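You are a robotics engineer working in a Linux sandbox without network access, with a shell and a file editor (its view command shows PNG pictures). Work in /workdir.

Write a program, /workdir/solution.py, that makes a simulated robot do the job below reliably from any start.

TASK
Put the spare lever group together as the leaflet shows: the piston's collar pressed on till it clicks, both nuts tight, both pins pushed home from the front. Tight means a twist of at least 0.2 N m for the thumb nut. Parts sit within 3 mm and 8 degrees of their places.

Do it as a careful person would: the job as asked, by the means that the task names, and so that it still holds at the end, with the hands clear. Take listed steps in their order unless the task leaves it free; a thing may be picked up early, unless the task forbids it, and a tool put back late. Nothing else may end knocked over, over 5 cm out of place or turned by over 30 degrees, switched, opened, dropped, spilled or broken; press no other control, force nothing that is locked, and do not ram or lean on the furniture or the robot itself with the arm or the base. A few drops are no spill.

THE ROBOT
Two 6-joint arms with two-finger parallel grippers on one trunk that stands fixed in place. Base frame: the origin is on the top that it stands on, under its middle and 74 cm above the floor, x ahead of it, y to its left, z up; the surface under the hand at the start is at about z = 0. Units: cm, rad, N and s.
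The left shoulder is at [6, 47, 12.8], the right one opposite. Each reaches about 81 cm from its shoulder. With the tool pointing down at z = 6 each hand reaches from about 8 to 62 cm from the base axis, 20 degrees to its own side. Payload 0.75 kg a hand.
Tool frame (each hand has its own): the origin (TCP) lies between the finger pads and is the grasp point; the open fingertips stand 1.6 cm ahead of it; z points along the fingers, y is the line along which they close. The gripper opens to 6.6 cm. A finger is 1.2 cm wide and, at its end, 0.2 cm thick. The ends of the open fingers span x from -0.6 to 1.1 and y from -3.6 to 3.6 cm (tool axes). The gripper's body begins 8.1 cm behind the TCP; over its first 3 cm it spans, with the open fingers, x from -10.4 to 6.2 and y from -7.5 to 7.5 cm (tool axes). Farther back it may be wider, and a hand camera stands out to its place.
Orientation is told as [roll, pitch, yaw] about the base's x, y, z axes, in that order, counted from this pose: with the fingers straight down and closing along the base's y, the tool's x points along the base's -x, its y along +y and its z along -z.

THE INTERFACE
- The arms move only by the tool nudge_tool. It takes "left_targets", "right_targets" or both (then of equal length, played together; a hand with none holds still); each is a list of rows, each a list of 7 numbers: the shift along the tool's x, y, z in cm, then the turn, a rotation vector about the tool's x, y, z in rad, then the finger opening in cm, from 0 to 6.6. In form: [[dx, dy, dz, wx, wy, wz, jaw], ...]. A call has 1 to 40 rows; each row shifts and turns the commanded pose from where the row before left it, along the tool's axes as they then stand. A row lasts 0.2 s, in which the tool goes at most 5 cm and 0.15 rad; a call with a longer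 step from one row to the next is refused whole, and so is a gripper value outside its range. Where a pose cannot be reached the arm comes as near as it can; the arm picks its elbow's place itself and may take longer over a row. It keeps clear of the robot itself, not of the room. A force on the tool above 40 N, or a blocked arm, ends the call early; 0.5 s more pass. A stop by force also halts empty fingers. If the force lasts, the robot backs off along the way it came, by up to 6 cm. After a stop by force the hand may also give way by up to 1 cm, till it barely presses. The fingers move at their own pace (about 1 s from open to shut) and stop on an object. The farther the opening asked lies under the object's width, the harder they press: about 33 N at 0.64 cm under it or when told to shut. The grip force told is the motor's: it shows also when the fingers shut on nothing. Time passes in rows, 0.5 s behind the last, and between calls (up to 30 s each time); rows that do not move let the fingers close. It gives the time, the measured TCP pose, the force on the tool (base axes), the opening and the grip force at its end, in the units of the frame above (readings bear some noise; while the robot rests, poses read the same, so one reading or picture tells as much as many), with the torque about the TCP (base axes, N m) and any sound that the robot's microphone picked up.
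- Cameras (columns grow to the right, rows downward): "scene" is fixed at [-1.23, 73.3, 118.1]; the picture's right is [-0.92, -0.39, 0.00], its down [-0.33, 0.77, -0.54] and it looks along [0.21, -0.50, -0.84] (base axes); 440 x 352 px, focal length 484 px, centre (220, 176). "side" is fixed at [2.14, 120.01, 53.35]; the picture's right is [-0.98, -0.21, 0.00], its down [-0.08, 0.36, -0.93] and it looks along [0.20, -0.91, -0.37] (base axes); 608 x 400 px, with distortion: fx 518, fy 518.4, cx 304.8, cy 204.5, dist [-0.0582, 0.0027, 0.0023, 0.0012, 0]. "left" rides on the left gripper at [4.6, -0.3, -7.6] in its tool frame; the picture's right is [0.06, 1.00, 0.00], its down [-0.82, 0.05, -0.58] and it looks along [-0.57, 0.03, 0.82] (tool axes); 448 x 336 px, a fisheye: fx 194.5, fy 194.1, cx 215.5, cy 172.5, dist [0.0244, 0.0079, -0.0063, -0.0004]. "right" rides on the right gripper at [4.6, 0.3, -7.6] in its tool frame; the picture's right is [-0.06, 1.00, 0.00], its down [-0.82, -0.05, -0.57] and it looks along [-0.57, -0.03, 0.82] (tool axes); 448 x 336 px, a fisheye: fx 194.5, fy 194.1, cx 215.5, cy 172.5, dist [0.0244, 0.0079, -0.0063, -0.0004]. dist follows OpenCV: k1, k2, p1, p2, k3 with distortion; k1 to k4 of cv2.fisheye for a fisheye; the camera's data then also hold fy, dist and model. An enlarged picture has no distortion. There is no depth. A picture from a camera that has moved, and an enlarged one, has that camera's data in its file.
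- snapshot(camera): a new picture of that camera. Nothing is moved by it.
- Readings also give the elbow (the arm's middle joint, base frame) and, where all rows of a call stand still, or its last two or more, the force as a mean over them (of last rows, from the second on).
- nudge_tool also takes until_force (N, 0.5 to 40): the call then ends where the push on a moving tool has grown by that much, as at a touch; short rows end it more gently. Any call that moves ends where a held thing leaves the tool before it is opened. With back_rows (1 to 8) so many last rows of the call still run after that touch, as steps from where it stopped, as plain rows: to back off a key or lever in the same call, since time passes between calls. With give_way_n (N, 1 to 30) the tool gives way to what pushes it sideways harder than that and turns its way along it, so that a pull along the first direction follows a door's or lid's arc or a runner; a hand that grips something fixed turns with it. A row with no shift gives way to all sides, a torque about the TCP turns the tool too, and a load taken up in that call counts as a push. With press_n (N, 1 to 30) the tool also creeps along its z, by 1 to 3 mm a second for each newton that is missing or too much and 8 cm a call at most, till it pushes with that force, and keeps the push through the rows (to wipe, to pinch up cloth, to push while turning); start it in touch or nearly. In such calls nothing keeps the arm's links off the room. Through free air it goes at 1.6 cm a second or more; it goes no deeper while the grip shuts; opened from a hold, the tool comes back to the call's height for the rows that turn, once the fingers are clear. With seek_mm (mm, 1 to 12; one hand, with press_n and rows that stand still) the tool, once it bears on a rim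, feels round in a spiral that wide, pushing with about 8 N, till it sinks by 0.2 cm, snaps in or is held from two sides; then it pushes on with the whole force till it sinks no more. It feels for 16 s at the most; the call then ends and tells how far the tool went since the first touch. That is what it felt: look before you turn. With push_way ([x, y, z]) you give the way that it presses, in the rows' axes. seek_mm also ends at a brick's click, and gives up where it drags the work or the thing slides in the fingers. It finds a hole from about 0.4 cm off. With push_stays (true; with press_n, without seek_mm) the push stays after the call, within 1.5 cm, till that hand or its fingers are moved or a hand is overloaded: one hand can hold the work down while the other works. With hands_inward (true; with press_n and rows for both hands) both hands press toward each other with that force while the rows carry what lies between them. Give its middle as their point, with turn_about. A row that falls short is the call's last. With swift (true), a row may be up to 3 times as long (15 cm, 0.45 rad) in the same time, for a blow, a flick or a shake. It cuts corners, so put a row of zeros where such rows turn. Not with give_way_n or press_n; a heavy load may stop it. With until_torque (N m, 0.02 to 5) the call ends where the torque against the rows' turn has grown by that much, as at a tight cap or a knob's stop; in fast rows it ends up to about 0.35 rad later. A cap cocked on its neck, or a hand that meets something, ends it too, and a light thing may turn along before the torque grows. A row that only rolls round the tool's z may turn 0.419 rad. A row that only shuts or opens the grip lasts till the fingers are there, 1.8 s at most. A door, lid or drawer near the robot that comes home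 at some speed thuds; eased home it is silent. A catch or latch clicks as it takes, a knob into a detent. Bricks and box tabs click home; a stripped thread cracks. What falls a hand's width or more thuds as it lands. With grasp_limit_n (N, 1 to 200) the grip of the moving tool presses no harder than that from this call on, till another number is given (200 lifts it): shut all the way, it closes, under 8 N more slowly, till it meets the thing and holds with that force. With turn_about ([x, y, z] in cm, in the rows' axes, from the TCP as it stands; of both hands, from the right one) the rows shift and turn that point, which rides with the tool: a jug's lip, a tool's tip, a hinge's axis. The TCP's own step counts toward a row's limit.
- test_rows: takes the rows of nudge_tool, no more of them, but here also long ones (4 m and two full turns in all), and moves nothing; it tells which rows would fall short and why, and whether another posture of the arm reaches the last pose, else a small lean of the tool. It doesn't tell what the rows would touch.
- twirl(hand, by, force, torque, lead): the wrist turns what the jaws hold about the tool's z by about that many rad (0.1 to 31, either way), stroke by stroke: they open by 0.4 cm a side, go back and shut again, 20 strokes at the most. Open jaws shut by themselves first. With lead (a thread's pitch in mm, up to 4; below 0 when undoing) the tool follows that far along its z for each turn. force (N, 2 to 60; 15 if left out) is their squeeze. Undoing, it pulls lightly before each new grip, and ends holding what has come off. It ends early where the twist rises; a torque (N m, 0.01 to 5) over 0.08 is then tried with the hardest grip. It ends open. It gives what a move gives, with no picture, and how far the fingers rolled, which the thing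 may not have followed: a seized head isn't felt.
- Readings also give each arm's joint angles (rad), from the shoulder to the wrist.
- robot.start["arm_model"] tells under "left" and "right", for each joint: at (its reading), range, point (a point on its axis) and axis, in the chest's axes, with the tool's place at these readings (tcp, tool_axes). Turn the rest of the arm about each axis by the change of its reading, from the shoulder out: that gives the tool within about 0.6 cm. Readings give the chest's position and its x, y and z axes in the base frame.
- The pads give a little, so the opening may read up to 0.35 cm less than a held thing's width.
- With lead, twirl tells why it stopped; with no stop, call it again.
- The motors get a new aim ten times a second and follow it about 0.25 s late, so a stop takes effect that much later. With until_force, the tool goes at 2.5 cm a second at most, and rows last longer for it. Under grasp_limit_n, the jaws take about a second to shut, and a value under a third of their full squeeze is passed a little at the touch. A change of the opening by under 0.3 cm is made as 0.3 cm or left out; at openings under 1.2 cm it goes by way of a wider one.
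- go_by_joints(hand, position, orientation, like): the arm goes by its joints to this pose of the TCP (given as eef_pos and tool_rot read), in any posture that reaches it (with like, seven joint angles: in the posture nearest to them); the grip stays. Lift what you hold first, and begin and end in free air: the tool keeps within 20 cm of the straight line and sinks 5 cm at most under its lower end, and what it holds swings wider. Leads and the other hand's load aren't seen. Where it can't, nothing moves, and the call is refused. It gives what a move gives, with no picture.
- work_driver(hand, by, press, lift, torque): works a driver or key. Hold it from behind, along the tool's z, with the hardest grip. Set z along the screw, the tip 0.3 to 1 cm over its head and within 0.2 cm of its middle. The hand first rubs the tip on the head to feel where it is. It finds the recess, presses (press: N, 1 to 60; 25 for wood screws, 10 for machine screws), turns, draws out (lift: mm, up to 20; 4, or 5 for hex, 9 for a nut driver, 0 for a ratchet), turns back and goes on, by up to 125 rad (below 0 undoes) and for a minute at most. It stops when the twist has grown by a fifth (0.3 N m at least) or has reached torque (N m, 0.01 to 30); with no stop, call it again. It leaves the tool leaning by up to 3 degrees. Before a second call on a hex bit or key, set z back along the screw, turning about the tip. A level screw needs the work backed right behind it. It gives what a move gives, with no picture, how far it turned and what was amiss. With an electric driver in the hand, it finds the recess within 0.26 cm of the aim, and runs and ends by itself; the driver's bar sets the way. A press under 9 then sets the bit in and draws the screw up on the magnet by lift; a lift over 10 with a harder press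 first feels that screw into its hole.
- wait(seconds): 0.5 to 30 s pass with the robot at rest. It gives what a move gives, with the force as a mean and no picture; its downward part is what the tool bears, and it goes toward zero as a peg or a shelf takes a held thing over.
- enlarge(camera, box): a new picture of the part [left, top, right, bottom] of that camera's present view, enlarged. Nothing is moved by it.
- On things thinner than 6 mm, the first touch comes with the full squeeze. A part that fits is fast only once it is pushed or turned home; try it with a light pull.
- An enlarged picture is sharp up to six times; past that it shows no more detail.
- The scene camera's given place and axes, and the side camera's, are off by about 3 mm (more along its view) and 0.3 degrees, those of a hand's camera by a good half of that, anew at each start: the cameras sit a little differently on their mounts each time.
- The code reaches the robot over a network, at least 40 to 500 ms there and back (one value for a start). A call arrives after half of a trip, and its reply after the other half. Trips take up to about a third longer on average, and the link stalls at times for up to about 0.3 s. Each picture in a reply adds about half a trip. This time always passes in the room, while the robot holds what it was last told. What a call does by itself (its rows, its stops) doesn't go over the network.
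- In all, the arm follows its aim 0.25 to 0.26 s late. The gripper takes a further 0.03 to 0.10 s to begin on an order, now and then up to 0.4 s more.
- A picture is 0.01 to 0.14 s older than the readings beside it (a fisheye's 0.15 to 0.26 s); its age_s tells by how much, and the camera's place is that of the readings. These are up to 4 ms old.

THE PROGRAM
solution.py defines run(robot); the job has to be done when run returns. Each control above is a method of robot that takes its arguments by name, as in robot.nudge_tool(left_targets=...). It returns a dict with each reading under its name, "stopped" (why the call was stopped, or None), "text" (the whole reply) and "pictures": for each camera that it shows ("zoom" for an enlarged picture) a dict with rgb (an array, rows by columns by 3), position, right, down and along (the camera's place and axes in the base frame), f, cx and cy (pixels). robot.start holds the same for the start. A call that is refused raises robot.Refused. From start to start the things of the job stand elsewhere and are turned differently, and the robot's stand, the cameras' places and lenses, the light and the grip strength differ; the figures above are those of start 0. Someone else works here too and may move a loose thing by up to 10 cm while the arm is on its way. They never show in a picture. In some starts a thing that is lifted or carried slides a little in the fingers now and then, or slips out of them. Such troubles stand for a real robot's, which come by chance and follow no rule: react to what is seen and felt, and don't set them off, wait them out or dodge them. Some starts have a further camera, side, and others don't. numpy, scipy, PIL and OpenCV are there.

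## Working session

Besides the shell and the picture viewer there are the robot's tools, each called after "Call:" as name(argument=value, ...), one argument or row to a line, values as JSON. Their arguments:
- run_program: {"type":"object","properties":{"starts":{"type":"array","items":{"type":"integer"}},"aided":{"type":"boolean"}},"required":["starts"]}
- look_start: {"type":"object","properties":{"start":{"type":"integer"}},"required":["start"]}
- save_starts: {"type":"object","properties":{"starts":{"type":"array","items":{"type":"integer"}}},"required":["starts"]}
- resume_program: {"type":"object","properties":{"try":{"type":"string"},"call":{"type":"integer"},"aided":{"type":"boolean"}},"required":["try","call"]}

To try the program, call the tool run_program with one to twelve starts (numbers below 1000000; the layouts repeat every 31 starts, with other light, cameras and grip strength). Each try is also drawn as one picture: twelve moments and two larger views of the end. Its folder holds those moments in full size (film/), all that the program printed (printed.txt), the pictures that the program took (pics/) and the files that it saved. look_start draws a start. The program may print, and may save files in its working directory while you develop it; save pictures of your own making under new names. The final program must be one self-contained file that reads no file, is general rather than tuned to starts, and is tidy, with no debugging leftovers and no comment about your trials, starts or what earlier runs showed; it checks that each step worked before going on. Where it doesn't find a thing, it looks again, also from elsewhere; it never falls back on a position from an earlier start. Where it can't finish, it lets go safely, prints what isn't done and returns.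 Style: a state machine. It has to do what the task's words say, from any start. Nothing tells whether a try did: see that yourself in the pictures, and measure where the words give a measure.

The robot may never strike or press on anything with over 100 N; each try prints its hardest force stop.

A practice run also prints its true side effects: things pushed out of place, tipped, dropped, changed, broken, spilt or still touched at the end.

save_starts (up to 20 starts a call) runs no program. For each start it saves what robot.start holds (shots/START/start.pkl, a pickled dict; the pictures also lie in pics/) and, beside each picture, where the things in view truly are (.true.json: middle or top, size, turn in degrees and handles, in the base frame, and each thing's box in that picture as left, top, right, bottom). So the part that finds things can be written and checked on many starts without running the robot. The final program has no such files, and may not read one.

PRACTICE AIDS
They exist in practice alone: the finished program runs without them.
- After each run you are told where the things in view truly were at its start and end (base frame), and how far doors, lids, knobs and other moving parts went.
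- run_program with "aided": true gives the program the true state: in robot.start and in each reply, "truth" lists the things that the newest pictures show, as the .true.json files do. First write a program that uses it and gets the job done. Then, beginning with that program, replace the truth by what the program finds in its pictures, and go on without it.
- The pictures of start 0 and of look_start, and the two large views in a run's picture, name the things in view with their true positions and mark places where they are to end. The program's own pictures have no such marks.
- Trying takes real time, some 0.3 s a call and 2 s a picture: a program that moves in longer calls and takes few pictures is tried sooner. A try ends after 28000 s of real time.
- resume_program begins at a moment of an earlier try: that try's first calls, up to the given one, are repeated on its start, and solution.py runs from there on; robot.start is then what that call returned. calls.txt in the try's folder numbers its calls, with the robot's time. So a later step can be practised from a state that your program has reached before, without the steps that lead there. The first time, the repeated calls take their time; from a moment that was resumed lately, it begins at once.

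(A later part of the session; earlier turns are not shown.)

```bash
cd /workdir && cat src/i_find.py && cat src/j_hands.py
```

```text
# ---------------------------------------------------------------- finding the parts

STATIONS = [(0, 20), (5, 38), (30, 44), (48, 46), (75, 28), (40, 26)]  # degrees inward and cm from the shoulder
STATION_HEIGHT = 30.0
LYING_CLEARNESS = 0.72  # the edges of a part that lies on its side show so much less clearly
STACKED = (SEAL, SPACER, COLLAR)
ALIKE = (LINER, PISTON, *STACKED)
HEAD_TOP = np.array([(x, y, z) for x, z in ((-5.6, 15.8), (3.5, 9.1), (-3.5, 9.1)) for y in (-1, 1)] + [
    (0, y, z) for y in (-5.8, 5.8) for z in (9.1, 11.5)])
CIRCLE = np.array([(math.cos(a), math.sin(a), 0.0) for a in np.arange(0, 2 * math.pi, 0.1)])
BOARD_AREA = grid((-10.5, 10.6, 0.4), (-12, 12.1, 0.4), (BOARD_TOP, 1)).reshape(-1, 3)


def station(arm, inward, radius):
    """A posture for looking down on the table."""
    R = rot_z(-math.copysign(math.radians(inward), arm.shoulder[1]))
    return arm_angles(arm.shoulder, frame(R @ DOWNWARD, np.r_[(arm.shoulder + R[:, 0] * radius)[:2], STATION_HEIGHT]))


class Finder(Cell):
    """The cell with the skill of finding things."""

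    def park(self, arm):
        q = station(arm, *STATIONS[0])
        if np.abs(arm.q - q).max() > 0.1:
            self.travel(arm, q)

    def rate(self, view, kind, pose, taken):
        """How well a part of this kind near this pose explains the view, and its pose in the camera's axes."""
        back = inv(view.pose())
        turn = {0: 0.01, 1: 0.08, 2: 0.8 if kind is PISTON else 0.1}[kind.symmetry] if stands_up(pose) else 0.15
        axes = in_axes(back[:3, :3])
        cov = axes @ spread(0.6, 0.5 if view.camera.holder else 0.1, 0.03, turn) @ axes.T
        riders = [(back @ pose @ t.pose, t.body()) for t in self.things
                  if t.found and isinstance(t.holder, Thing) and t.holder.kind is kind]
        fit = locate(view.picture, kind.body, back @ pose, cov, riders)
        if fit is None or fit.count < 20:
            return 0.0, None
        clearness = 1.0 if stands_up(pose) else LYING_CLEARNESS
        return fit.score / clearness * view.overlap(kind, view.pose() @ fit.pose, taken), fit.pose

    def spot(self, view, thing, rest, holder=None):
        """Look for a thing in this pose of `rest`, on the table or on the board, and check it in an enlarged picture."""
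        kind, camera = thing.kind, view.camera
        known = self.solids([holder, *(t for t in self.things if t.lost)])
        taken = view.covered(known, 0)
        spots = carry(holder.world(), BOARD_AREA) if holder else WORK_AREA
        if not stands_up(rest):
            spots = spots[self.clutter.distance(spots + 2 * UP) > 1.0]
        poses = view.likely_poses(kind, rest, spots, taken)
        rated = sorted(((*self.rate(view, kind, pose, taken), pose) for pose in poses), key=lambda r: -r[0])
        for rating, seen, pose in rated[:3]:
            if rating < 0.3:
                break
            rough = view.pose() @ seen
            twins = [t.middle() for t in self.things if t.kind is kind and not t.lost]
            if any(norm(twin - carry(rough, kind.middle)) < 1.4 * kind.radius for twin in twins):
                continue
            close = self.view(camera, carry(rough, kind.points))
            taken = close.covered(known, 0)
            turned_round = flat(*2 * carry(rough, kind.middle)[:2], 0, math.pi) @ rough
            nears = [rough] + [turned_round] * (kind.symmetry == 1 or not stands_up(rest))
            rating, seen = max((self.rate(close, kind, near, taken) for near in nears), key=lambda r: r[0])
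            rivals = [k for k in ALIKE if k is not kind and kind in ALIKE]
            in_view = close.sample(close.open, carry(rough, kind.points)).mean()
            if rating > 0.42 and in_view > 0.7 and all(self.rate(close, k, rough, taken)[0] < rating for k in rivals):
                if self.adopt(close, thing, seen, rest, holder):
                    return True
        return False

    def adopt(self, view, thing, seen, rest, holder):
        """Take a pose in the camera's axes, set level on its top, as the place of a thing."""
        M = view.pose() @ seen
        pose = flat(M[0, 3], M[1, 3], BOARD_TOP if holder else 0.0, yaw_of(M @ inv(rest))) @ rest
        cov = spread(5.0, 0.02, 0.003, 0.3 if thing.kind.symmetry or not stands_up(rest) else 0.01)
        thing.put(inv(holder.world()) @ pose if holder else pose, cov, holder)
        thing.found = bool(self.measure(view.picture, view.camera, thing, 0.45 if stands_up(rest) else 0.38, [seen]))
        return thing.found

    def spot_perched(self, camera, thing):
        """Look for a fallen part that lies on one of the things in sight, or leans on it."""
        kind, known = thing.kind, [t for t in self.things if not t.lost]
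        axes = np.array([t.middle()[:2] for t in known if t.kind in ALIKE]).reshape(-1, 2)
        for support in [t for t in known if not t.holder and self.in_sight(camera, t)]:
            view = self.view(camera, (support.points()[::5, None] + 2 * kind.high[0] * CUBE * (1, 1, 0)).reshape(-1, 3))
            if not self.measure(view.picture, camera, support, 0.3):
                continue
            poses = perches(kind, support, [s for t in known for s in t.solids()])
            poses = poses[(np.linalg.norm(poses[:, None, :2, 3] - axes, axis=2) > 1.2).all(1)]
            for pose in view.likeliest(kind, poses):
                thing.put(pose, spread(0.3, 0.25, 0.1, 0.01))
                if self.sees_near(camera, thing):
                    return True
                thing.found = False
        return False

    def search_with(self, camera):
        """Look for all that is lost in one new view; gives the view."""
        view = self.view(camera)
        board = next(t for t in self.things if t.kind is BOARD)
        for thing in self.missing():
            kind = thing.kind
            rests = [rest_of(kind)] + ([TIPPED[kind]] if thing.may_have_fallen and kind in TIPPED else [])
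            if (kind is NUT and not board.found or thing.may_have_fallen and kind in ALIKE and self.spot_perched(camera, thing)
                    or self.seen_at_haunt(camera, thing) or any(self.spot(view, thing, rest) for rest in rests)):
                continue
            if (kind is NUT or thing.haunts and kind not in (HEAD, BOARD)) and board.found and self.in_sight(camera, board):
                self.spot(self.view(camera, board.points()), thing, rests[0], board)
        return view

    def seen_at_haunt(self, camera, thing):
        """Look for a lost thing near the places where it is most likely to be."""
        for (pose, holder, berth), doubt in itertools.product(thing.haunts, (0.2, 1.0)):
            thing.put(pose, doubt ** 2 * spread(1.0, 0.3 if holder else 0.05, 0.08 if holder else 0.03, 0.1), holder, berth)
            sees = self.sees_stacked if berth and thing.kind in STACKED else self.sees_near
            if not thing.lost and sees(camera, thing):
                return True
            thing.found = False
        return False

    def sees_near(self, camera, thing):
        around = (thing.points()[::5, None] + 1.5 * CUBE).reshape(-1, 3)
        return (self.in_sight(camera, thing) and not self.is_hidden(camera, thing)
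                and self.measure(self.picture(camera, around, 60), camera, thing, 0.6))

    def sees_stacked(self, camera, ring):
        """Whether a ring tops the stack in the liner, in which dark and bright rings take turns.

        The stack may hang on the piston's boss until the collar is pressed.
        """
        head = ring.holder
        if not camera.lens.shows(camera.lens.project(carry(inv(camera.world()), ring.middle())), 10):
            return False
        view = self.view(camera, carry(head.world(), HEAD_TOP))
        self.belief.loosen(head, spread(0.1, 0, 0, 0.008))
        if not self.measure(view.picture, camera, head):
            return False

        def shades(radius, z):
            points = carry(head.world(), CIRCLE * radius + UP * z)
            seen = view.sample(view.open, points)
            for pose, body in self.blockers(camera, ring):
                for shape in body:
                    seen &= ~shape.hides(inv(pose)[:3, 3], carry(inv(camera.world() @ pose), points), 0.98)
            return view.sample(view.picture.rgb[..., 0], points[seen])

        lip, face = shades(2.78, LIP_Z), ring.pose[2, 3] + (0.4 if ring.kind is COLLAR else 0.8)
        tops = [shades(1.9, face + hang) for hang in (0.0, 0.6, 1.2, 1.8)]
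        return len(lip) > 20 and any(len(top) > 12 and np.mean((top < 0.28 * np.median(lip)) == (ring.kind is SEAL)) > 0.7
                                     for top in tops)

    def sight_tongue(self, camera, piston):
        """Find how the piston is turned, from the flat end of its rod."""
        if not stands_up(piston.world()):
            return
        picture = self.picture(camera, carry(piston.world(), CUBE * 1.4 + (0, 0, 11.6)), 60)
        seen = inv(camera.world()) @ piston.world()
        self.belief.loosen(piston, spread(0, 0, 0, 1.0))
        starts = [seen @ flat(0, 0, 0, a) for a in np.radians(np.arange(-75, 91, 15))]
        if not self.measure(picture, camera, piston, 0.36, starts):
            piston.put(piston.pose, spread(0.15, 0.03, 0.004, 0.1), piston.holder, piston.berth)

    def in_sight(self, camera, thing):
        uv = camera.lens.project(carry(inv(camera.world()), thing.middle()))
        if camera.holder:
            return abs(uv[0] - camera.lens.centre[0]) < 110 and 20 < uv[1] < camera.lens.centre[1] - 30
        return bool(camera.lens.shows(uv, 10))

    def glance_round(self, camera, most=4):
        """Measure some things that the camera has in sight, the large ones first."""
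        near = [t for t in self.things if not t.lost and not t.holder and self.in_sight(camera, t)]
        for thing in near[:most]:
            if self.measure(self.picture(camera, thing.points(), 60), camera, thing, 0.5) and thing.kind is PISTON:
                self.sight_tongue(camera, thing)

    def check_table(self, arm):
        """Make sure from above that the things near the hand still stand where they did."""
        view = self.view(arm.camera)
        near = [t for t in self.things if not (t.lost or t.holder) and norm((t.middle() - arm.world()[:3, 3])[:2]) < 25]
        gone = [thing for thing in near if view.lacks(thing)]
        for thing in gone:
            thing.lose()
        if gone:
            raise Trouble("not in its place: " + ", ".join(thing.kind.name for thing in gone))

    def missing(self):
        return [t for t in self.things if not t.found]

    def search(self, whole=False):
        """Look for what is lost from more and more places; for the `whole` round, gives all views."""
        views = []
        for arm in self.arms:
            if not arm.held and arm.jaw < JAW_MAX and clearance(arm, arm.q, JAW_MAX, self.room(arm), NO_LOAD) > 1.0:
                self.set_jaw(arm, JAW_MAX, rows=3)
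        for camera in [arm.camera for arm in self.arms if not whole] + self.fixed_cameras:
            if whole or self.missing():
                views.append(self.search_with(camera))
        for arm, (index, where) in itertools.product(self.arms, enumerate(STATIONS)):
            if not (whole or self.missing()):
                break
            self.park(self.other(arm))
            if self.route(arm, station(arm, *where)) is not None:
                self.travel(arm, station(arm, *where))
                self.glance_round(arm.camera)
                views += [self.search_with(camera) for camera in [arm.camera] + self.fixed_cameras[:1] * (index % 2 == 0)]
        return views

    def survey(self):
        """Find the parts, learn how the arms and cameras stand, and map what else is on the table."""
        for arm in self.arms:
            self.park(arm)
            for width in (1.2, 3.0, JAW_MAX):
                self.set_jaw(arm, width, rows=4)
                self.measure_fingers(arm)
        views = self.search(whole=True)
        self.clutter = Clutter(views, self.stands() + self.solids())
# ---------------------------------------------------------------- taking, carrying and setting down

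SOFT_GRIP_N = 4.0
LOAD_SAG = (0, 0.3, 0.25, 0, 0.15, 0)
LEADS = {PIN: (0, 0, 2.5), LEVER: (POST_X / 2, 0, -0.8)}  # the point of a part that goes in first
AIMS_ASIDE = 0.13 * np.array([(0, 0), (0, 0), (0, 1), (0, -1), (1, 0), (-1, 0)])  # of one try after the other at a gate


def slip(pose, slide, swing):
    """The covariance of a held part's pose if it slides between the fingers, and swings about the line between them."""
    lever = lever_to(pose[:3, 3], PINCH - 0.3 * UP)
    return lever @ np.diag([slide, slide / 6, slide, swing / 4, swing, swing / 4]) ** 2 @ lever.T


class Hands(Finder):
    """The cell with the skills that all parts need."""

    def rooms(self, thing):
        return {arm: self.room(arm, [thing], alone=True) for arm in self.arms}

    def reckon_with(self, kg):
        for arm in self.arms:
            arm.payload = kg

    def look(self, arm, things, points=None, least=0.36):
        """Measure things in one picture from the hand; gives a fit or None for each."""
        if points is None:
            points = np.vstack([carry(t.world(), HEAD_TOP) if t.kind is HEAD else t.points() for t in things])
        picture = self.picture(arm.camera, points, 190 if things[0].kind is NUT else 90)
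        return [self.measure(picture, arm.camera, thing, least) for thing in things]

    def sight(self, arm, thing):
        """Measure a thing that is about to be handled; if it is not near where it was, it is lost."""
        turn_shows = thing.kind.symmetry > 0 or not (thing.berth or stands_up(thing.world()))
        for across, least in ((0.1, 0.36), (1.0, 0.5)):
            self.belief.loosen(thing, spread(across, 0, 0, 0.1 * across * turn_shows))
            if self.look(arm, [thing], least=least)[0]:
                return
        if thing.berth and self.is_hidden(arm.camera, thing):
            raise Trouble(f"the {thing.kind.name} is hidden")
        thing.lose()
        raise Trouble(f"the {thing.kind.name} is not where it was")

    def sight_all(self, arm, things):
        for thing, fit in zip(things, self.look(arm, things)):
            if fit is None:
                self.sight(arm, thing)

    def look_at_load(self, arm, guides=()):
        """See how the part lies in the fingers now; the first of the `guides` has to be seen too."""
        self.belief.loosen(arm.held, slip(arm.held.pose, 0.06, 0.015))
        groups = [[arm.held], guides] if arm.held.kind is PIN else [[arm.held, *guides]]  # a pin is too thin for a wide view
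        fits = [fit for things in groups if things for fit in self.look(arm, things)]
        if fits[0] is None and not self.find_load(arm):
            raise Trouble(f"the {arm.held.kind.name} is not seen in the hand")
        if guides and fits[1] is None and not self.is_hidden(arm.camera, guides[0]):
            self.sight(arm, guides[0])

    def find_load(self, arm):
        """Look for a held part that has slid or swung far in the fingers."""
        thing, camera = arm.held, arm.camera
        poses = [shift(*PINCH) @ frame(rot_y(a)) @ shift(*-PINCH) @ thing.pose for a in np.arange(-4, 5) * 0.17]
        picture = self.picture(camera, carry(arm.world(), np.vstack([carry(pose, thing.kind.points) for pose in poses])))
        axes, blockers = in_axes(camera.pose[:3, :3].T), self.blockers(camera, thing)
        fits = [locate(picture, thing.body(), inv(camera.pose) @ pose, axes @ slip(pose, 0.35, 0.07) @ axes.T, blockers, tries=2)
                for pose in poses]
        best = max((fit for fit in fits if fit and fit.count >= 20), key=lambda fit: fit.score, default=None)
        if best is None or best.score < 0.42:
            return False
        pose = camera.pose @ best.pose
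        thing.put(pose, slip(pose, 0.2, 0.05), arm)
        return self.look(arm, [thing])[0] is not None

    def approach(self, arm, goal):
        """Travel to a posture just above the parts, with the other arm out of the way."""
        self.park(self.other(arm))
        self.travel(arm, goal, self.check_table)

    def take(self, thing, move):
        """Come down on a part, looking at it till it is seen to lie still, grip it and lift it into free air."""
        arm, grip, kind, berth = move.arm, move.grip, thing.kind, thing.berth
        room = self.room(arm, [thing], alone=True)

        def tool():
            return thing.world() @ move.take.turn @ grip.pose

        def back():
            return way_off(kind, thing.world(), grip, berth)

        self.set_jaw(arm, wide_for(grip))
        self.approach(arm, (way_out(arm, tool(), back(), arm.jaw, room, rise=4.0) or move.take.way)[-1])
        if thing.holder:
            self.sight(arm, thing.holder)
        self.sight(arm, thing)
        if kind is PISTON and not berth:
            self.sight_tongue(arm.camera, thing)
        for _ in range(5):
            self.settle(arm, shift(*back()) @ tool(), tolerance=0.3, slack=0.5, tries=2, speed=1.2)
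            before = thing.middle()
            self.sight(arm, thing)
            if norm(thing.middle() - before) < 0.3:
                break
        self.settle(arm, shift(*back()) @ tool(), way=-unit(back()), tolerance=0.12, slack=0.4)
        arm.lane = unit(back())
        if self.ease(arm, tool(), 0.9) > 0.35:
            raise Trouble(f"the fingers met something beside the {kind.name}")
        self.settle(arm, tool(), tolerance=0.16, slack=0.17, tries=2)
        out = back()
        self.play(arm, arm.rows_to_rest())
        self.set_jaw(arm, 0.0, grasp_limit_n=SOFT_GRIP_N if kind is SEAL or kind is PIN and berth else 200)
        if not -(0.8 if kind is SEAL else 0.6) < arm.width - grip.width < 0.3:
            raise Trouble(f"the grip on the {kind.name} is {arm.width:.2f} cm wide")
        pose, thing.taken_from = inv(arm.world()) @ thing.world() @ move.take.turn, thing.whereabouts()
        pose[1, 3] = inv(grip.pose)[1, 3]
        thing.put(pose, slip(pose, 0.1, 0.03) + spread(0.04, 0.04, 0.012, 0.015), arm)
        arm.held, arm.grip_width = thing, max(arm.width, grip.width)
        arm.doubt_aim(LOAD_SAG)
        if kind is PIN and berth:
            self.draw_out(arm, berth, move.take.turn)
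            out = arm.lane = UP
        way = way_out(arm, arm.world(), out, arm.width, room, self.load_of(arm))
        if way is None:
            raise Trouble(f"no way to lift the {kind.name}")
        self.drive(arm, way[1:], 0.8)
        self.look_at_load(arm)

    def draw_out(self, arm, berth, turn):
        """Pull the lightly held pin from its hole bit by bit; if it binds and its holder follows, put it back."""
        pin, way, start = arm.held, berth.way(), arm.world()
        for pull in (1.0, 2.0, 3.3):
            self.ease(arm, shift(*way * pull - UP * 0.02) @ start, 0.55)
            self.belief.loosen(pin, slip(pin.pose, 0.1, 0.05))
            self.doubt_place(berth, 0.5)
            picture = self.picture(arm.camera, np.vstack([pin.points(), carry(berth.world(), CUBE * 3.5)]))
            holder_seen = self.measure(picture, arm.camera, berth.holder, 0.45)
            self.measure(picture, arm.camera, pin)
            if not holder_seen or (pin.world() - berth.world())[:3, 3] @ way < pull - 0.65:
                self.ease(arm, start, 0.55)
                self.doubt_place(berth, 0.5)
                self.let_go(arm, berth, turn)
                raise Trouble("the pin does not come out")
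        self.play(arm, arm.rows_to_rest() + [STILL] * 3, grasp_limit_n=200)

    def bring(self, arm, place, guides=()):
        """Carry the held part to the start of its way in, and through each gate; gives the turn that it has there."""
        thing, kind = arm.held, arm.held.kind
        stand, drop = stand_with_load(arm, place, self.room(arm, alone=True), 30.0)
        if stand is None:
            raise Trouble(f"the {kind.name} cannot be brought to its place in this grip")

        def tool(distance, aside=(0, 0)):
            return shift(*turn_onto(UP, place.way()) @ (*aside, 0)) @ place.world(distance) @ stand.turn @ inv(thing.pose)

        def lead():
            return carry(thing.pose, LEADS.get(kind, (0, 0, 0)))

        def reaches(goal, step, within):
            return self.miss(arm, goal, lead(), -place.way())[1] < 0.15 or self.ease(arm, goal, step, lead()) < within

        def passes(gate, end, aside):
            self.look_at_load(arm, guides)
            self.settle(arm, tool(gate + 0.35, aside), lead(), -place.way())
            for distance in place.bends():
                self.ease(arm, tool(distance, aside), 0.7, lead())
            if reaches(tool(max(gate - 0.65, end), aside), 1.2, 0.3) and reaches(tool(end, aside), 0.9, 0.5):
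                return True
            self.ease(arm, tool(min(gate + 1.2, place.back)), 1.2, lead())
            self.belief.loosen(thing, slip(thing.pose, 0.1, 0.04))
            self.doubt_after_push(place)
            return False

        self.approach(arm, stand.way[-1])
        self.doubt_place(place)
        self.look_at_load(arm, guides)
        self.settle(arm, tool(place.back), lead(), -place.way(), tolerance=0.25, slack=0.3, tries=2, speed=1.0)
        arm.lane = place.way()
        for gate, end in zip(place.gates, [gate + 0.6 for gate in place.gates[1:]] + [drop]):
            if not any(passes(gate, end, aside) for aside in AIMS_ASIDE):
                raise Trouble(f"the {kind.name} does not go in")
        if not place.gates:
            reaches(tool(drop), 0.8, 0.5)
        return stand.turn

    def doubt_place(self, place, slid=0.1):
        """What a place stands on may have slid a little."""
        base = place.holder
        while base and base.holder:
            base = base.holder
        if base:
            self.belief.loosen(base, spread(slid, 0, 0, 0.08 * slid))

    def doubt_after_push(self, place):
        self.doubt_place(place)
        if place.slides:
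            self.belief.loosen(place.holder, np.diag([0.2 + 0.5 * abs(place.slid()), 0, 0, 0, 0, 0]) ** 2)

    def let_go(self, arm, place, turn):
        """Open the fingers a little, and draw the hand back into free air."""
        thing = arm.held
        self.play(arm, arm.rows_to_rest())
        self.set_jaw(arm, loose_for(arm.grip_width), rows=3, grasp_limit_n=200)
        arm.held = None
        self.reckon_with(0.0)
        arm.doubt_aim(LOAD_SAG)
        if place.holder:
            thing.put(place.pose @ turn, spread(0.05, 0.05, 0.005, 0.02), place.holder, place)
        else:
            thing.put(place.pose @ turn, spread(0.3, 0.02, 0.003, 0.05))
        self.withdraw(arm, [thing])

    def set_down(self, arm, anyhow=False):
        """Set the held part down on a free spot in its pose of rest, or `anyhow` as it hangs; tells whether it was."""
        thing, room = arm.held, self.room(arm, alone=True)
        with suppress(Trouble):
            self.look_at_load(arm)
        hanging = frame(DOWNWARD) @ thing.pose
        hanging[:3, 3] -= carry(hanging, thing.kind.points).min(0)
        for rest, limit in itertools.product([rest_of(thing.kind)] + [hanging] * anyhow, (2.0, 30.0)):
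            for spot in free_spots(thing.kind, rest, room, thing.middle()[:2])[::7]:
                stand, drop = stand_with_load(arm, spot, room, limit)
                if stand:
                    self.approach(arm, stand.way[-1])
                    self.ease(arm, spot.world(drop) @ stand.turn @ inv(thing.pose), 0.9)
                    self.let_go(arm, spot, stand.turn)
                    return True
        return False

    def withdraw(self, arm, near):
        """Back off the way the hand came till it is past the things that it is `near`, then go up into free air."""
        load, axis, room = self.load_of(arm), arm.lane, self.room(arm, near)
        ends = (carry(arm.world(), np.vstack([load, finger_points(arm.width)])) @ axis).min()
        past = max([0.5] + [(t.points() @ axis).max() - ends + 0.6 for t in near])
        past = past if axis[2] > 0.9 else min(past, 3.3)
        for distance in (past, 0.6 * past, 0.3 * past, 0.3):
            way = way_out(arm, arm.world(), axis * distance, arm.width, room, load, rise=2.0)
            if way:
                arm.lane = UP
                return self.drive(arm, way[1:], 1.0)
        raise Trouble(f"no way out for the {arm.name} hand")

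    def retreat(self, arm):
        """Get the hand into free air from wherever it was stopped."""
        free = clearance(arm, arm.q, arm.width, self.room(arm), self.load_of(arm)) > FREE_AIR - 0.5
        if free and lowest(arm, arm.q, NO_LOAD) > 8 and (arm.held or arm.jaw > 0):
            return
        if not arm.held and arm.jaw < JAW_MAX:
            self.set_jaw(arm, arm.width + 0.8, rows=3, grasp_limit_n=200)
        hand = carry(arm.world(), np.vstack([self.load_of(arm), finger_points(arm.width)]))
        near = [t for t in self.things if t.placed and t is not arm.held
                and Room(t.solids(), table=False).distance(hand).min() < 0.6]
        try:
            self.withdraw(arm, near)
        except Trouble:
            self.play(arm, [[*map(float, arm.world()[2, :3]), 0.0, 0.0, 0.0]] * 6)
            arm.forget_aim()
            arm.lane = UP

    def check_load(self, arm, place):
        """If the fingers have shut, the part has gone on into the `place` that it was entering, or else it is lost."""
        thing = arm.held
        if (not thing or self.attempt(arm, [STILL] * 3)
                or arm.width > max(arm.grip_width - (1.5 if thing.kind is SEAL else 0.5), 0.2)):
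            return
        arm.held, M, rest = None, thing.world(), rest_of(thing.kind)
        below = flat(M[0, 3], M[1, 3], 0, yaw_of(M @ inv(rest))) @ rest
        thing.put(place.pose, spread(0.05, 0.05, 0.005, 0.02), place.holder, place if place.holder else None)
        if not place.has_entered(M):
            over_place, thing.may_have_fallen = norm((M - place.world())[:2, 3]) < 1.5, True
            thing.lose([thing.taken_from, (below, None, None)] + [thing.whereabouts()] * int(over_place))
```

```bash
cd /workdir && cat src/g_plan.py && cat src/h_moves.py
```

```text
# ---------------------------------------------------------------- grips

class Grip:
    """The tool's pose in a part's frame, the part's width there, and how much this grip is to be avoided."""

    def __init__(self, pose, width, cost):
        self.pose, self.width, self.cost = pose, width, cost


def pinch(point, width, lean, azimuth=0.0, depth=0.0, cost=0.0, at=np.eye(4), ends=PINCH):
    """A grip from above, leaning about the line along which the fingers close; their ends go `depth` past `point`."""
    R = rot_z(azimuth) @ DOWNWARD @ rot_y(math.radians(lean))
    return Grip(at @ frame(R, point + R @ (depth * UP - ends)), width, cost)


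def poke(z, width, lean, cost, at=np.eye(4)):
    """A pose of the fingers in which the lower corners of their ends bear on a face at height z."""
    return pinch((0, 0, z), width, lean, cost=cost, at=at, ends=PINCH - (0.45 * np.clip(lean / 10, -1, 1), 0, 0))


ON_ROLL_AXIS = PINCH * (0, 0, 1)
USUAL_LEANS = (0, 8, -8, 16, -16, 24, -24, 32, -32, -40)
HEAD_UP = frame(rot_x(math.pi))  # a pin's frame, turned over
PIN_LEANS = [(sign * lean, ((lean - 50) / 40) ** 2 + tip_hidden)
             for lean in (75, 65, 55, 45, 30, 15) for sign, tip_hidden in ((-1, 0), (1, 0.7))]


def grips_for(kind, pose):
    """The grips for a part of this kind that lies at this pose."""
    def upright(z, width, leans=USUAL_LEANS, x=0.0, y=0.0, cost=0.0, depth=0.0, **more):
        return [pinch((x, y, z + (0 if depth else 0.45 * abs(math.sin(math.radians(lean))))), width, lean, depth=depth,
                      cost=cost + (lean / 30) ** 2, **more) for lean in leans]

    if kind in TIPPED and not stands_up(pose):
        heights, width, depth = ((3.4,), 5.43, 0.9) if kind is LINER else ((4.3, 7.5), 1.6, 0.6)
        return [pinch((0, 0, z), width, sign * lean, math.pi / 2, depth, ((lean - 45) / 50) ** 2 + z - heights[0])
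                for z in heights for lean in range(30, 121, 10) for sign in (1, -1)]
    if kind is LINER:
        return upright(6.25, 6.0, depth=1.1)
    if kind is PISTON:
        return upright(11.45, 0.8) + [g for a in range(12) for g in upright(9.6, 1.6, azimuth=a * math.pi / 12, cost=0.6)]
    perched = pose[2, 3] > 0.1
    if kind in (SEAL, SPACER):
        by_its_wall = upright(0.25, kind.high[0] - 1.44, (0, 16, -16, 32, -32, 45), y=kind.high[0] / 2 + 0.72, cost=2.0)
        return upright(0.25, 2 * kind.high[0]) + by_its_wall * int(perched)
    if kind is COLLAR:
        return upright(0.7, 2.7, USUAL_LEANS + (40, 48, 56) * int(perched))
    if kind is NUT:
        return upright(0.6, 2.6, ends=ON_ROLL_AXIS)
    if kind is COVER:
        return [g for y in np.arange(-3.5, 3.6, 0.5) for g in upright(
            0.25, 5.8, range(-45, 36, 5), y=y, azimuth=math.pi / 2, cost=(y / 2) ** 2)]
    if kind is LEVER:
        return [g for a in (0, math.pi) for g in upright(-0.3, 1.68, x=1.7, azimuth=a)]
    from_the_tip = [(sign * lean, 1 + lean / 90) for lean in range(90, 151, 12) for sign in (1, -1) if pose[2, 3] < 2]
    return [pinch((0, 0, 0.95), 1.38, lean, depth=0.35, cost=cost, at=HEAD_UP) for lean, cost in PIN_LEANS + from_the_tip]


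def turns_of(kind, count=24):
    """The turns about its z that leave a part as it is."""
    return [flat(0, 0, 0, a) for a in np.linspace(0, 2 * math.pi, kind.symmetry or count, endpoint=False)]


# ---------------------------------------------------------------- postures and ways

FINGER_ROOM = np.tile(np.minimum(0.25 * (PINCH[2] - FINGER_SKIN[:, 2]), 1.2) + 0.1, 2)
LINK_RADIUS, FREE_AIR, TRAVEL_HEIGHTS = 4.5, 1.8, (17.5, 20.5, 24.0, 28.5)
NO_LOAD = np.zeros((0, 3))
BETWEEN_FINGERS = PINCH - np.outer(np.arange(0, 8, 1.5), UP)


def posture_cost(arm, q):
    """Low for postures far from the arm's limits, above all from a straight elbow, with the forearm little rolled."""
    near = np.r_[np.minimum(q - JOINT_LOW, JOINT_HIGH - q) / (0.3, 0.2, 0.3, 0.3, 0.3, 0.4),
                 (SHOULDER_LIFTS - arm.burden(q)) / 12]
    straight = max(0.0, 1.0 + ELBOW_SET - q[2])
    return float((np.maximum(1 - near, 0) ** 2).sum() + 14 * straight ** 2 + 0.03 * q[5] ** 2 + 0.2 * q[3] ** 2)


def link_clearance(arm, links, room):
    away = np.linalg.norm(links[:, :2] - arm.shoulder[:2], axis=1) > 18
    return room.distance(links[away], 10.0).min() - LINK_RADIUS if away.any() else 5.0


def elbow_room(arm, q, width, room, own=None):
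    """The least share of the room that each part of the hand would like; `own` is the thing between the fingers."""
    fingers, palm, links = arm.outline_at(q, width)
    shares = [(room.distance(fingers, 2.0) / FINGER_ROOM).min(), room.distance(palm, 3.0).min() / 2.5,
              link_clearance(arm, links, room) / 2.5]
    return min(shares + ([own.distance(palm, 1.5).min() / 1.0] if own else []))


def clearance(arm, q, width, room, load):
    fingers, palm, links = arm.outline_at(q, width)
    points = np.vstack([fingers[::3], palm, carry(arm.pose_at(q), np.vstack([load, BETWEEN_FINGERS]))])
    return min(room.distance(points).min(), link_clearance(arm, links, room) + 1.0)


def leaned_into_reach(arm, tool, pivot, bend=0.62):
    """The posture for a pose, with the hand leaning about `pivot` if it has to, to reach it or to keep the elbow's `bend`."""
    axis = unit(np.cross(pivot - arm.shoulder, UP)) * np.sign(norm((pivot - arm.shoulder)[:2]) - 32)
    for lean in np.radians(np.arange(0, 39, 1.5)):
        q = arm.reach(shift(*pivot) @ frame(rot(axis * lean)) @ shift(*-pivot) @ tool)
        if q is not None and q[2] > ELBOW_SET + bend:
            return q
    return None


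def way_out(arm, tool, back, width, room, load=NO_LOAD, rise=0.0):
    """Postures from a pose out into free air: straight by `back`, then up by `rise` at least. None if there is no way."""
    way = [arm.reach(shift(*back * t) @ tool, 0.8) for t in np.linspace(0, 1, int(norm(back) / 1.5) + 2)]
    if any(q is None for q in way):
        return None
    tool = shift(*back) @ tool
    hanging = carry(tool, np.vstack([load, PINCH]))
    pivot = np.r_[carry(tool, PINCH)[:2], hanging[:, 2].min()]
    for height in np.arange(1.5, 26, 1.5):
        q = leaned_into_reach(arm, shift(z=height) @ tool, pivot + UP * height)
        if q is None or elbow_room(arm, q, width, room) < 0.15:
            return None
        way.append(q)
        if height >= rise and clearance(arm, q, width, room, load) >= FREE_AIR:
            return way
    return None


class Stand:
    """How an arm stands to hold a part at some pose: the part's turn, the way out from there, and the cost."""

    def __init__(self, turn, way, cost):
        self.turn, self.way, self.cost = turn, way, cost


def best_stand(arm, pose, kind, grip, back, width, room, loaded, limit=9.0, slack=0.0):
    """The best way to hold a part of this kind at `pose` with this grip, or None."""
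    options = []
    for turn in turns_of(kind):
        q, drawn_back = (arm.reach(shift(*back * t) @ pose @ turn @ grip.pose, slack) for t in (0, 1))
        if q is not None and drawn_back is not None:
            options.append((max(posture_cost(arm, q), posture_cost(arm, drawn_back)), q, turn))
    own = Room(posed(pose, kind.solids), table=False)
    load = carry(inv(grip.pose), kind.points) if loaded else NO_LOAD
    options.sort(key=lambda o: o[0])
    rated = []
    for _ in range(6):
        while options and options[0][0] < min([limit] + [r[0] for r in rated]):
            cost, q, turn = options.pop(0)
            share = elbow_room(arm, q, width, room, own)
            if share > 0.15:
                rated.append((cost + 4 * max(0.0, 1 - share) ** 2 + 20 * max(0.0, 0.27 - share), turn))
        rated.sort(key=lambda r: r[0])
        if not rated or rated[0][0] >= limit:
            break
        cost, turn = rated.pop(0)
        way = way_out(arm, pose @ turn @ grip.pose, back, width, room, load)
        if way and any(way_up(arm, way[-1], width, room, load, height, 1.8) for height in TRAVEL_HEIGHTS[1:3]):
            return Stand(turn, way, cost)
    return None


def lowest(arm, q, load):
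    return carry(arm.pose_at(q), np.vstack([load, PINCH]))[:, 2].min()


def lifted(arm, q, load, height):
    """The posture with the hand straight above, leaning if it has to, and all that hangs above `height`."""
    tool, rise = arm.pose_at(q), height - lowest(arm, q, load)
    above = leaned_into_reach(arm, shift(z=rise) @ tool, carry(tool, PINCH) + UP * rise) if rise > 0 else q
    return swung_up(arm, q, load, height) if above is None or np.abs(above - q).max() > 1.0 else above


def swung_up(arm, q, load, height):
    """The posture with the arm swung up about the shoulder till all that hangs is above `height`."""
    q = q.copy()
    while lowest(arm, q, load) < height and q[1] > JOINT_LOW[1] + 0.3:
        q[1] -= 0.03
        q[4] = min(q[4] + 0.03, max(q[4], JOINT_HIGH[4] - 0.05))
        if q[1] + q[2] > 2.2:
            q[2] -= 0.03
            q[4] = min(q[4] + 0.03, JOINT_HIGH[4] - 0.05)
    return q


def free_way(arm, postures, width, room, load, margin):
    """Whether straight lines in joint space through these postures keep clear by `margin`, or less near the ends."""
    ends = [(arm.pose_at(q)[:3, 3], clearance(arm, q, width, room, load) - 0.4) for q in (postures[0], postures[-1])]
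    slack = max(0.3, arm.excess(postures[0]), arm.excess(postures[-1]))
    for a, b in zip(postures, postures[1:]):
        count = int(np.abs((b - a) * (55, 55, 40, 20, 20, 12)).max() / 2.0) + 1
        for t in np.arange(1, count + 1) / count:
            q = a + (b - a) * t
            wanted = min([margin] + [spare + 0.2 * norm(arm.pose_at(q)[:3, 3] - end) for end, spare in ends])
            if arm.excess(q) > slack + 0.01 or clearance(arm, q, width, room, load) < wanted:
                return False
    return True


def way_up(arm, q, width, room, load, height, margin):
    """Postures from `q` in free air up to a height, by a step aside if something overhangs. None if there is no way."""
    def climbs():
        yield [lifted(arm, q, load, height)]
        yield [swung_up(arm, q, load, height)]
        for distance, angle in itertools.product((3, 6, 10), np.arange(8) * math.pi / 4):
            aside = arm.reach(shift(*rot_z(angle)[:, 0] * distance + UP * 1.5) @ arm.pose_at(q))
            if aside is not None:
                yield [aside, lifted(arm, aside, load, height)]

    for stops in climbs():
        if (arm.excess(stops[-1]) <= max(0.3, arm.excess(q)) and clearance(arm, stops[-1], width, room, load) > margin
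                and free_way(arm, [q, *stops], width, room, load, margin)):
            return stops
    return None


def route(arm, goal, width, room, load):
    """The postures up and over the top of what stands on the table, and those down to `goal`; None if there is no way."""
    start = arm.q
    if norm(arm.pose_at(start)[:3, 3] - arm.pose_at(goal)[:3, 3]) < 7 and free_way(arm, [start, goal], width, room, load, 3.0):
        return [], [goal]
    for margin, height in itertools.product((3.0, 1.5), TRAVEL_HEIGHTS):
        up = way_up(arm, start, width, room, load, height, margin)
        down = up and way_up(arm, goal, width, room, load, height, margin)
        for pull in (0, 0.3, 0.6) if down else ():
            drawn = [np.clip(swung_up(arm, q + (0, -pull, pull, 0, 0, 0), load, height), JOINT_LOW, JOINT_HIGH)
                     for q in (up[-1], down[-1]) if pull]
            if free_way(arm, [up[-1], *drawn, down[-1]], width, room, load, margin):
                return [*up, *drawn, down[-1]], [*down[:-1], goal]
    return None
# ---------------------------------------------------------------- planning to move a part

RELAY_COST, RELAY_AREA = 2.0, np.array([18.0, 0.0])
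CROWDING = 13.0  # a part this near may be in the way of a hand


class Place:
    """Where a part is to rest: a pose on `holder`, or on the table if there is none.

    The part comes along `axis` from `back` cm away and is let go `drop` cm before it is there.
    `gates` are the distances on that way at which it meets an opening.
    """

    slides = False

    def __init__(self, holder, pose, back, drop=0.05, gates=(), axis=UP):
        self.holder, self.pose, self.back, self.drop, self.gates, self.axis = holder, pose, back, drop, gates, axis

    def way(self):
        return self.holder.world()[:3, :3] @ self.axis if self.holder else self.axis

    def world(self, distance=0.0):
        return shift(*self.way() * distance) @ (self.holder.world() @ self.pose if self.holder else self.pose)

    def has_entered(self, pose):
        """Whether a part at this pose is past the first gate."""
        off = (pose - self.world())[:3, 3]
        along = off @ self.way()
        return bool(self.gates) and along < self.gates[0] - 0.3 and norm(off - along * self.way()) < 0.8

    def bends(self):
        """The distances between which the way in steps aside."""
        return ()


class PinHole(Place):
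    """A pin's place in the lever. If the lever `slides`, the pin's tip takes it along to where the holes are in line."""

    TIP_IN, IN_LINE = 2.18, -0.04

    def __init__(self, lever, x, slides):
        super().__init__(lever, shift(x, -0.84, 0) @ ALONG_Y, 3.7, 0.08, [2.5], FRONT)
        self.slides = slides

    def slid(self):
        return self.holder.pose[0, 3] - self.IN_LINE if self.slides else 0.0

    def world(self, distance=0.0):
        return shift(*-self.holder.world()[:3, 0] * self.slid() * (distance < self.TIP_IN)) @ super().world(distance)

    def bends(self):
        return (self.TIP_IN, self.TIP_IN - 0.01) if self.slid() > 0.25 else ()


class Move:
    """An arm and a grip to bring a part to a place, with how the arm stands to take it."""

    def __init__(self, arm, grip, place, take, cost):
        self.arm, self.grip, self.place, self.take, self.cost = arm, grip, place, take, cost


def wide_for(grip):
    return min(grip.width + 1.4, JAW_MAX)


def loose_for(width):
    return min(width + (1.4 if width < 2 else 0.8), JAW_MAX)


def way_off(kind, pose, grip, berth):
    """The straight way by which a part is taken up; the open fingers come by it too."""
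    if berth:
        return berth.way() * max(1.0, float((berth.world(berth.back) - pose)[:3, 3] @ berth.way()))
    ends = carry(pose @ grip.pose, PINCH)[2]
    return UP * max(1.0, carry(pose, kind.points)[:, 2].max() - ends + 0.7)


def stand_to_take(arm, kind, pose, grip, room, berth, limit):
    return best_stand(arm, pose, kind, grip, way_off(kind, pose, grip, berth), wide_for(grip), room, True, limit)


def stand_to_leave(arm, kind, place, grip, room, limit, drop, slack=0.0):
    back = place.way() * (place.back - drop)
    return best_stand(arm, place.world(drop), kind, grip, back, loose_for(grip.width), room, True, limit, slack)


def stand_with_load(arm, place, room, limit):
    """The stand for leaving the held part as it lies in the fingers, or None; and how far before its place to let go."""
    best, drop = None, place.drop
    for sooner in (0.0, 0.2, 0.45):
        stand = stand_to_leave(arm, arm.held.kind, place, Grip(inv(arm.held.pose), arm.width, 0), room,
                               best.cost - 2.0 if best else limit, place.drop + sooner, 0.6)
        if stand:
            best, drop = stand, place.drop + sooner
    return best, drop


def best_move(kind, pose, berth, place, rooms, shunned, limit=9.0):
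    """The best way for one of the arms in `rooms` to bring a part from `pose` to its place; None if there is none.

    Grips like those of the `shunned` moves cost more.
    """
    best = None
    for grip, (arm, room) in itertools.product(sorted(grips_for(kind, pose), key=lambda g: g.cost), rooms.items()):
        cost = grip.cost + sum(move.arm is arm and norm(gap(move.grip.pose, grip.pose)[3:]) < 0.2 for move in shunned)
        left = (best.cost if best else limit) - cost
        leave = left > 0 and stand_to_leave(arm, kind, place, grip, room, left, place.drop)
        take = leave and stand_to_take(arm, kind, pose, grip, room, berth, left - leave.cost)
        if take:
            best = Move(arm, grip, place, take, cost + take.cost + leave.cost)
    return best


def free_spots(kind, rest, room, toward):
    """Places on the table for a part in this pose of `rest`, the roomiest and nearest to `toward` first."""
    yaws = np.arange(8 if kind is LEVER or not stands_up(rest) else 4 if kind.symmetry else 1) * math.pi / 4
    above = Room([], table=False)
    above.back, above.size, above.clutter = room.back, room.size, room.clutter
    rated = []
    for x, y, yaw in itertools.product(np.arange(8, 48, 2.5), np.arange(-30, 31, 2.5), yaws):
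        pose = flat(x, y, 0, yaw) @ rest
        free = above.distance(carry(pose, kind.points[::4]), 6.0).min()
        if free > 2.0:
            rated.append((0.08 * norm(pose[:2, 3] - toward) + 0.25 * (6.0 - free) ** 1.5, pose))
    return [Place(None, pose, 1.5) for _, pose in sorted(rated, key=lambda r: r[0])]


def unlike(spots, count):
    """The first few of these spots that differ much from each other."""
    picked = []
    for spot in spots:
        if len(picked) < count and all(norm(gap(spot.pose, other.pose) * (1, 1, 1, 8, 8, 8)) > 6 for other in picked):
            picked.append(spot)
    return picked


def first_move(thing, place, rooms, shunned):
    """The move that brings a thing to its place, or else to a spot on the table from which that can be done.

    A tipped part that cannot be set upright from where it lies is first laid down with its top toward the shoulder.
    """
    kind, pose, room = thing.kind, thing.world(), next(iter(rooms.values()))
    tipped = kind in TIPPED and not stands_up(pose)
    best = None if tipped else best_move(kind, pose, thing.berth, place, rooms, shunned)
    cost = best.cost if best else math.inf
    if cost < 3.0:
        return best
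    for count, spot in enumerate(unlike(free_spots(kind, rest_of(kind), room, RELAY_AREA), 8 if tipped else 24)):
        if count < 4 or best is None:
            first = best_move(kind, pose, thing.berth, spot, rooms, shunned, min(9.0, cost - RELAY_COST))
            left = first and min(9.0, cost - RELAY_COST - first.cost)
            second = first and best_move(kind, spot.pose, None, place, rooms, shunned, left)
            if second:
                best, cost = first, first.cost + second.cost + RELAY_COST
    for spot in unlike(free_spots(kind, TIPPED[kind], room, RELAY_AREA), 40) if tipped and best is None else ():
        facing = {arm: rooms[arm] for arm in rooms if unit(arm.shoulder - spot.pose[:3, 3]) @ spot.pose[:3, 2] > 0.75}
        best = best or best_move(kind, pose, None, spot, facing, shunned)
    return best


def move_away(thing, crowded, rooms):
    """A move that takes a loose thing that is near a `crowded` point to a spot well away from there; or None."""
    if norm(thing.middle() - crowded) > CROWDING:
        return None
    spots = free_spots(thing.kind, rest_of(thing.kind), next(iter(rooms.values())), RELAY_AREA)
    spots = unlike([spot for spot in spots if norm(spot.pose[:3, 3] - crowded) > CROWDING + 2], 6)
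    return next(filter(None, (best_move(thing.kind, thing.world(), None, spot, rooms, []) for spot in spots)), None)
```

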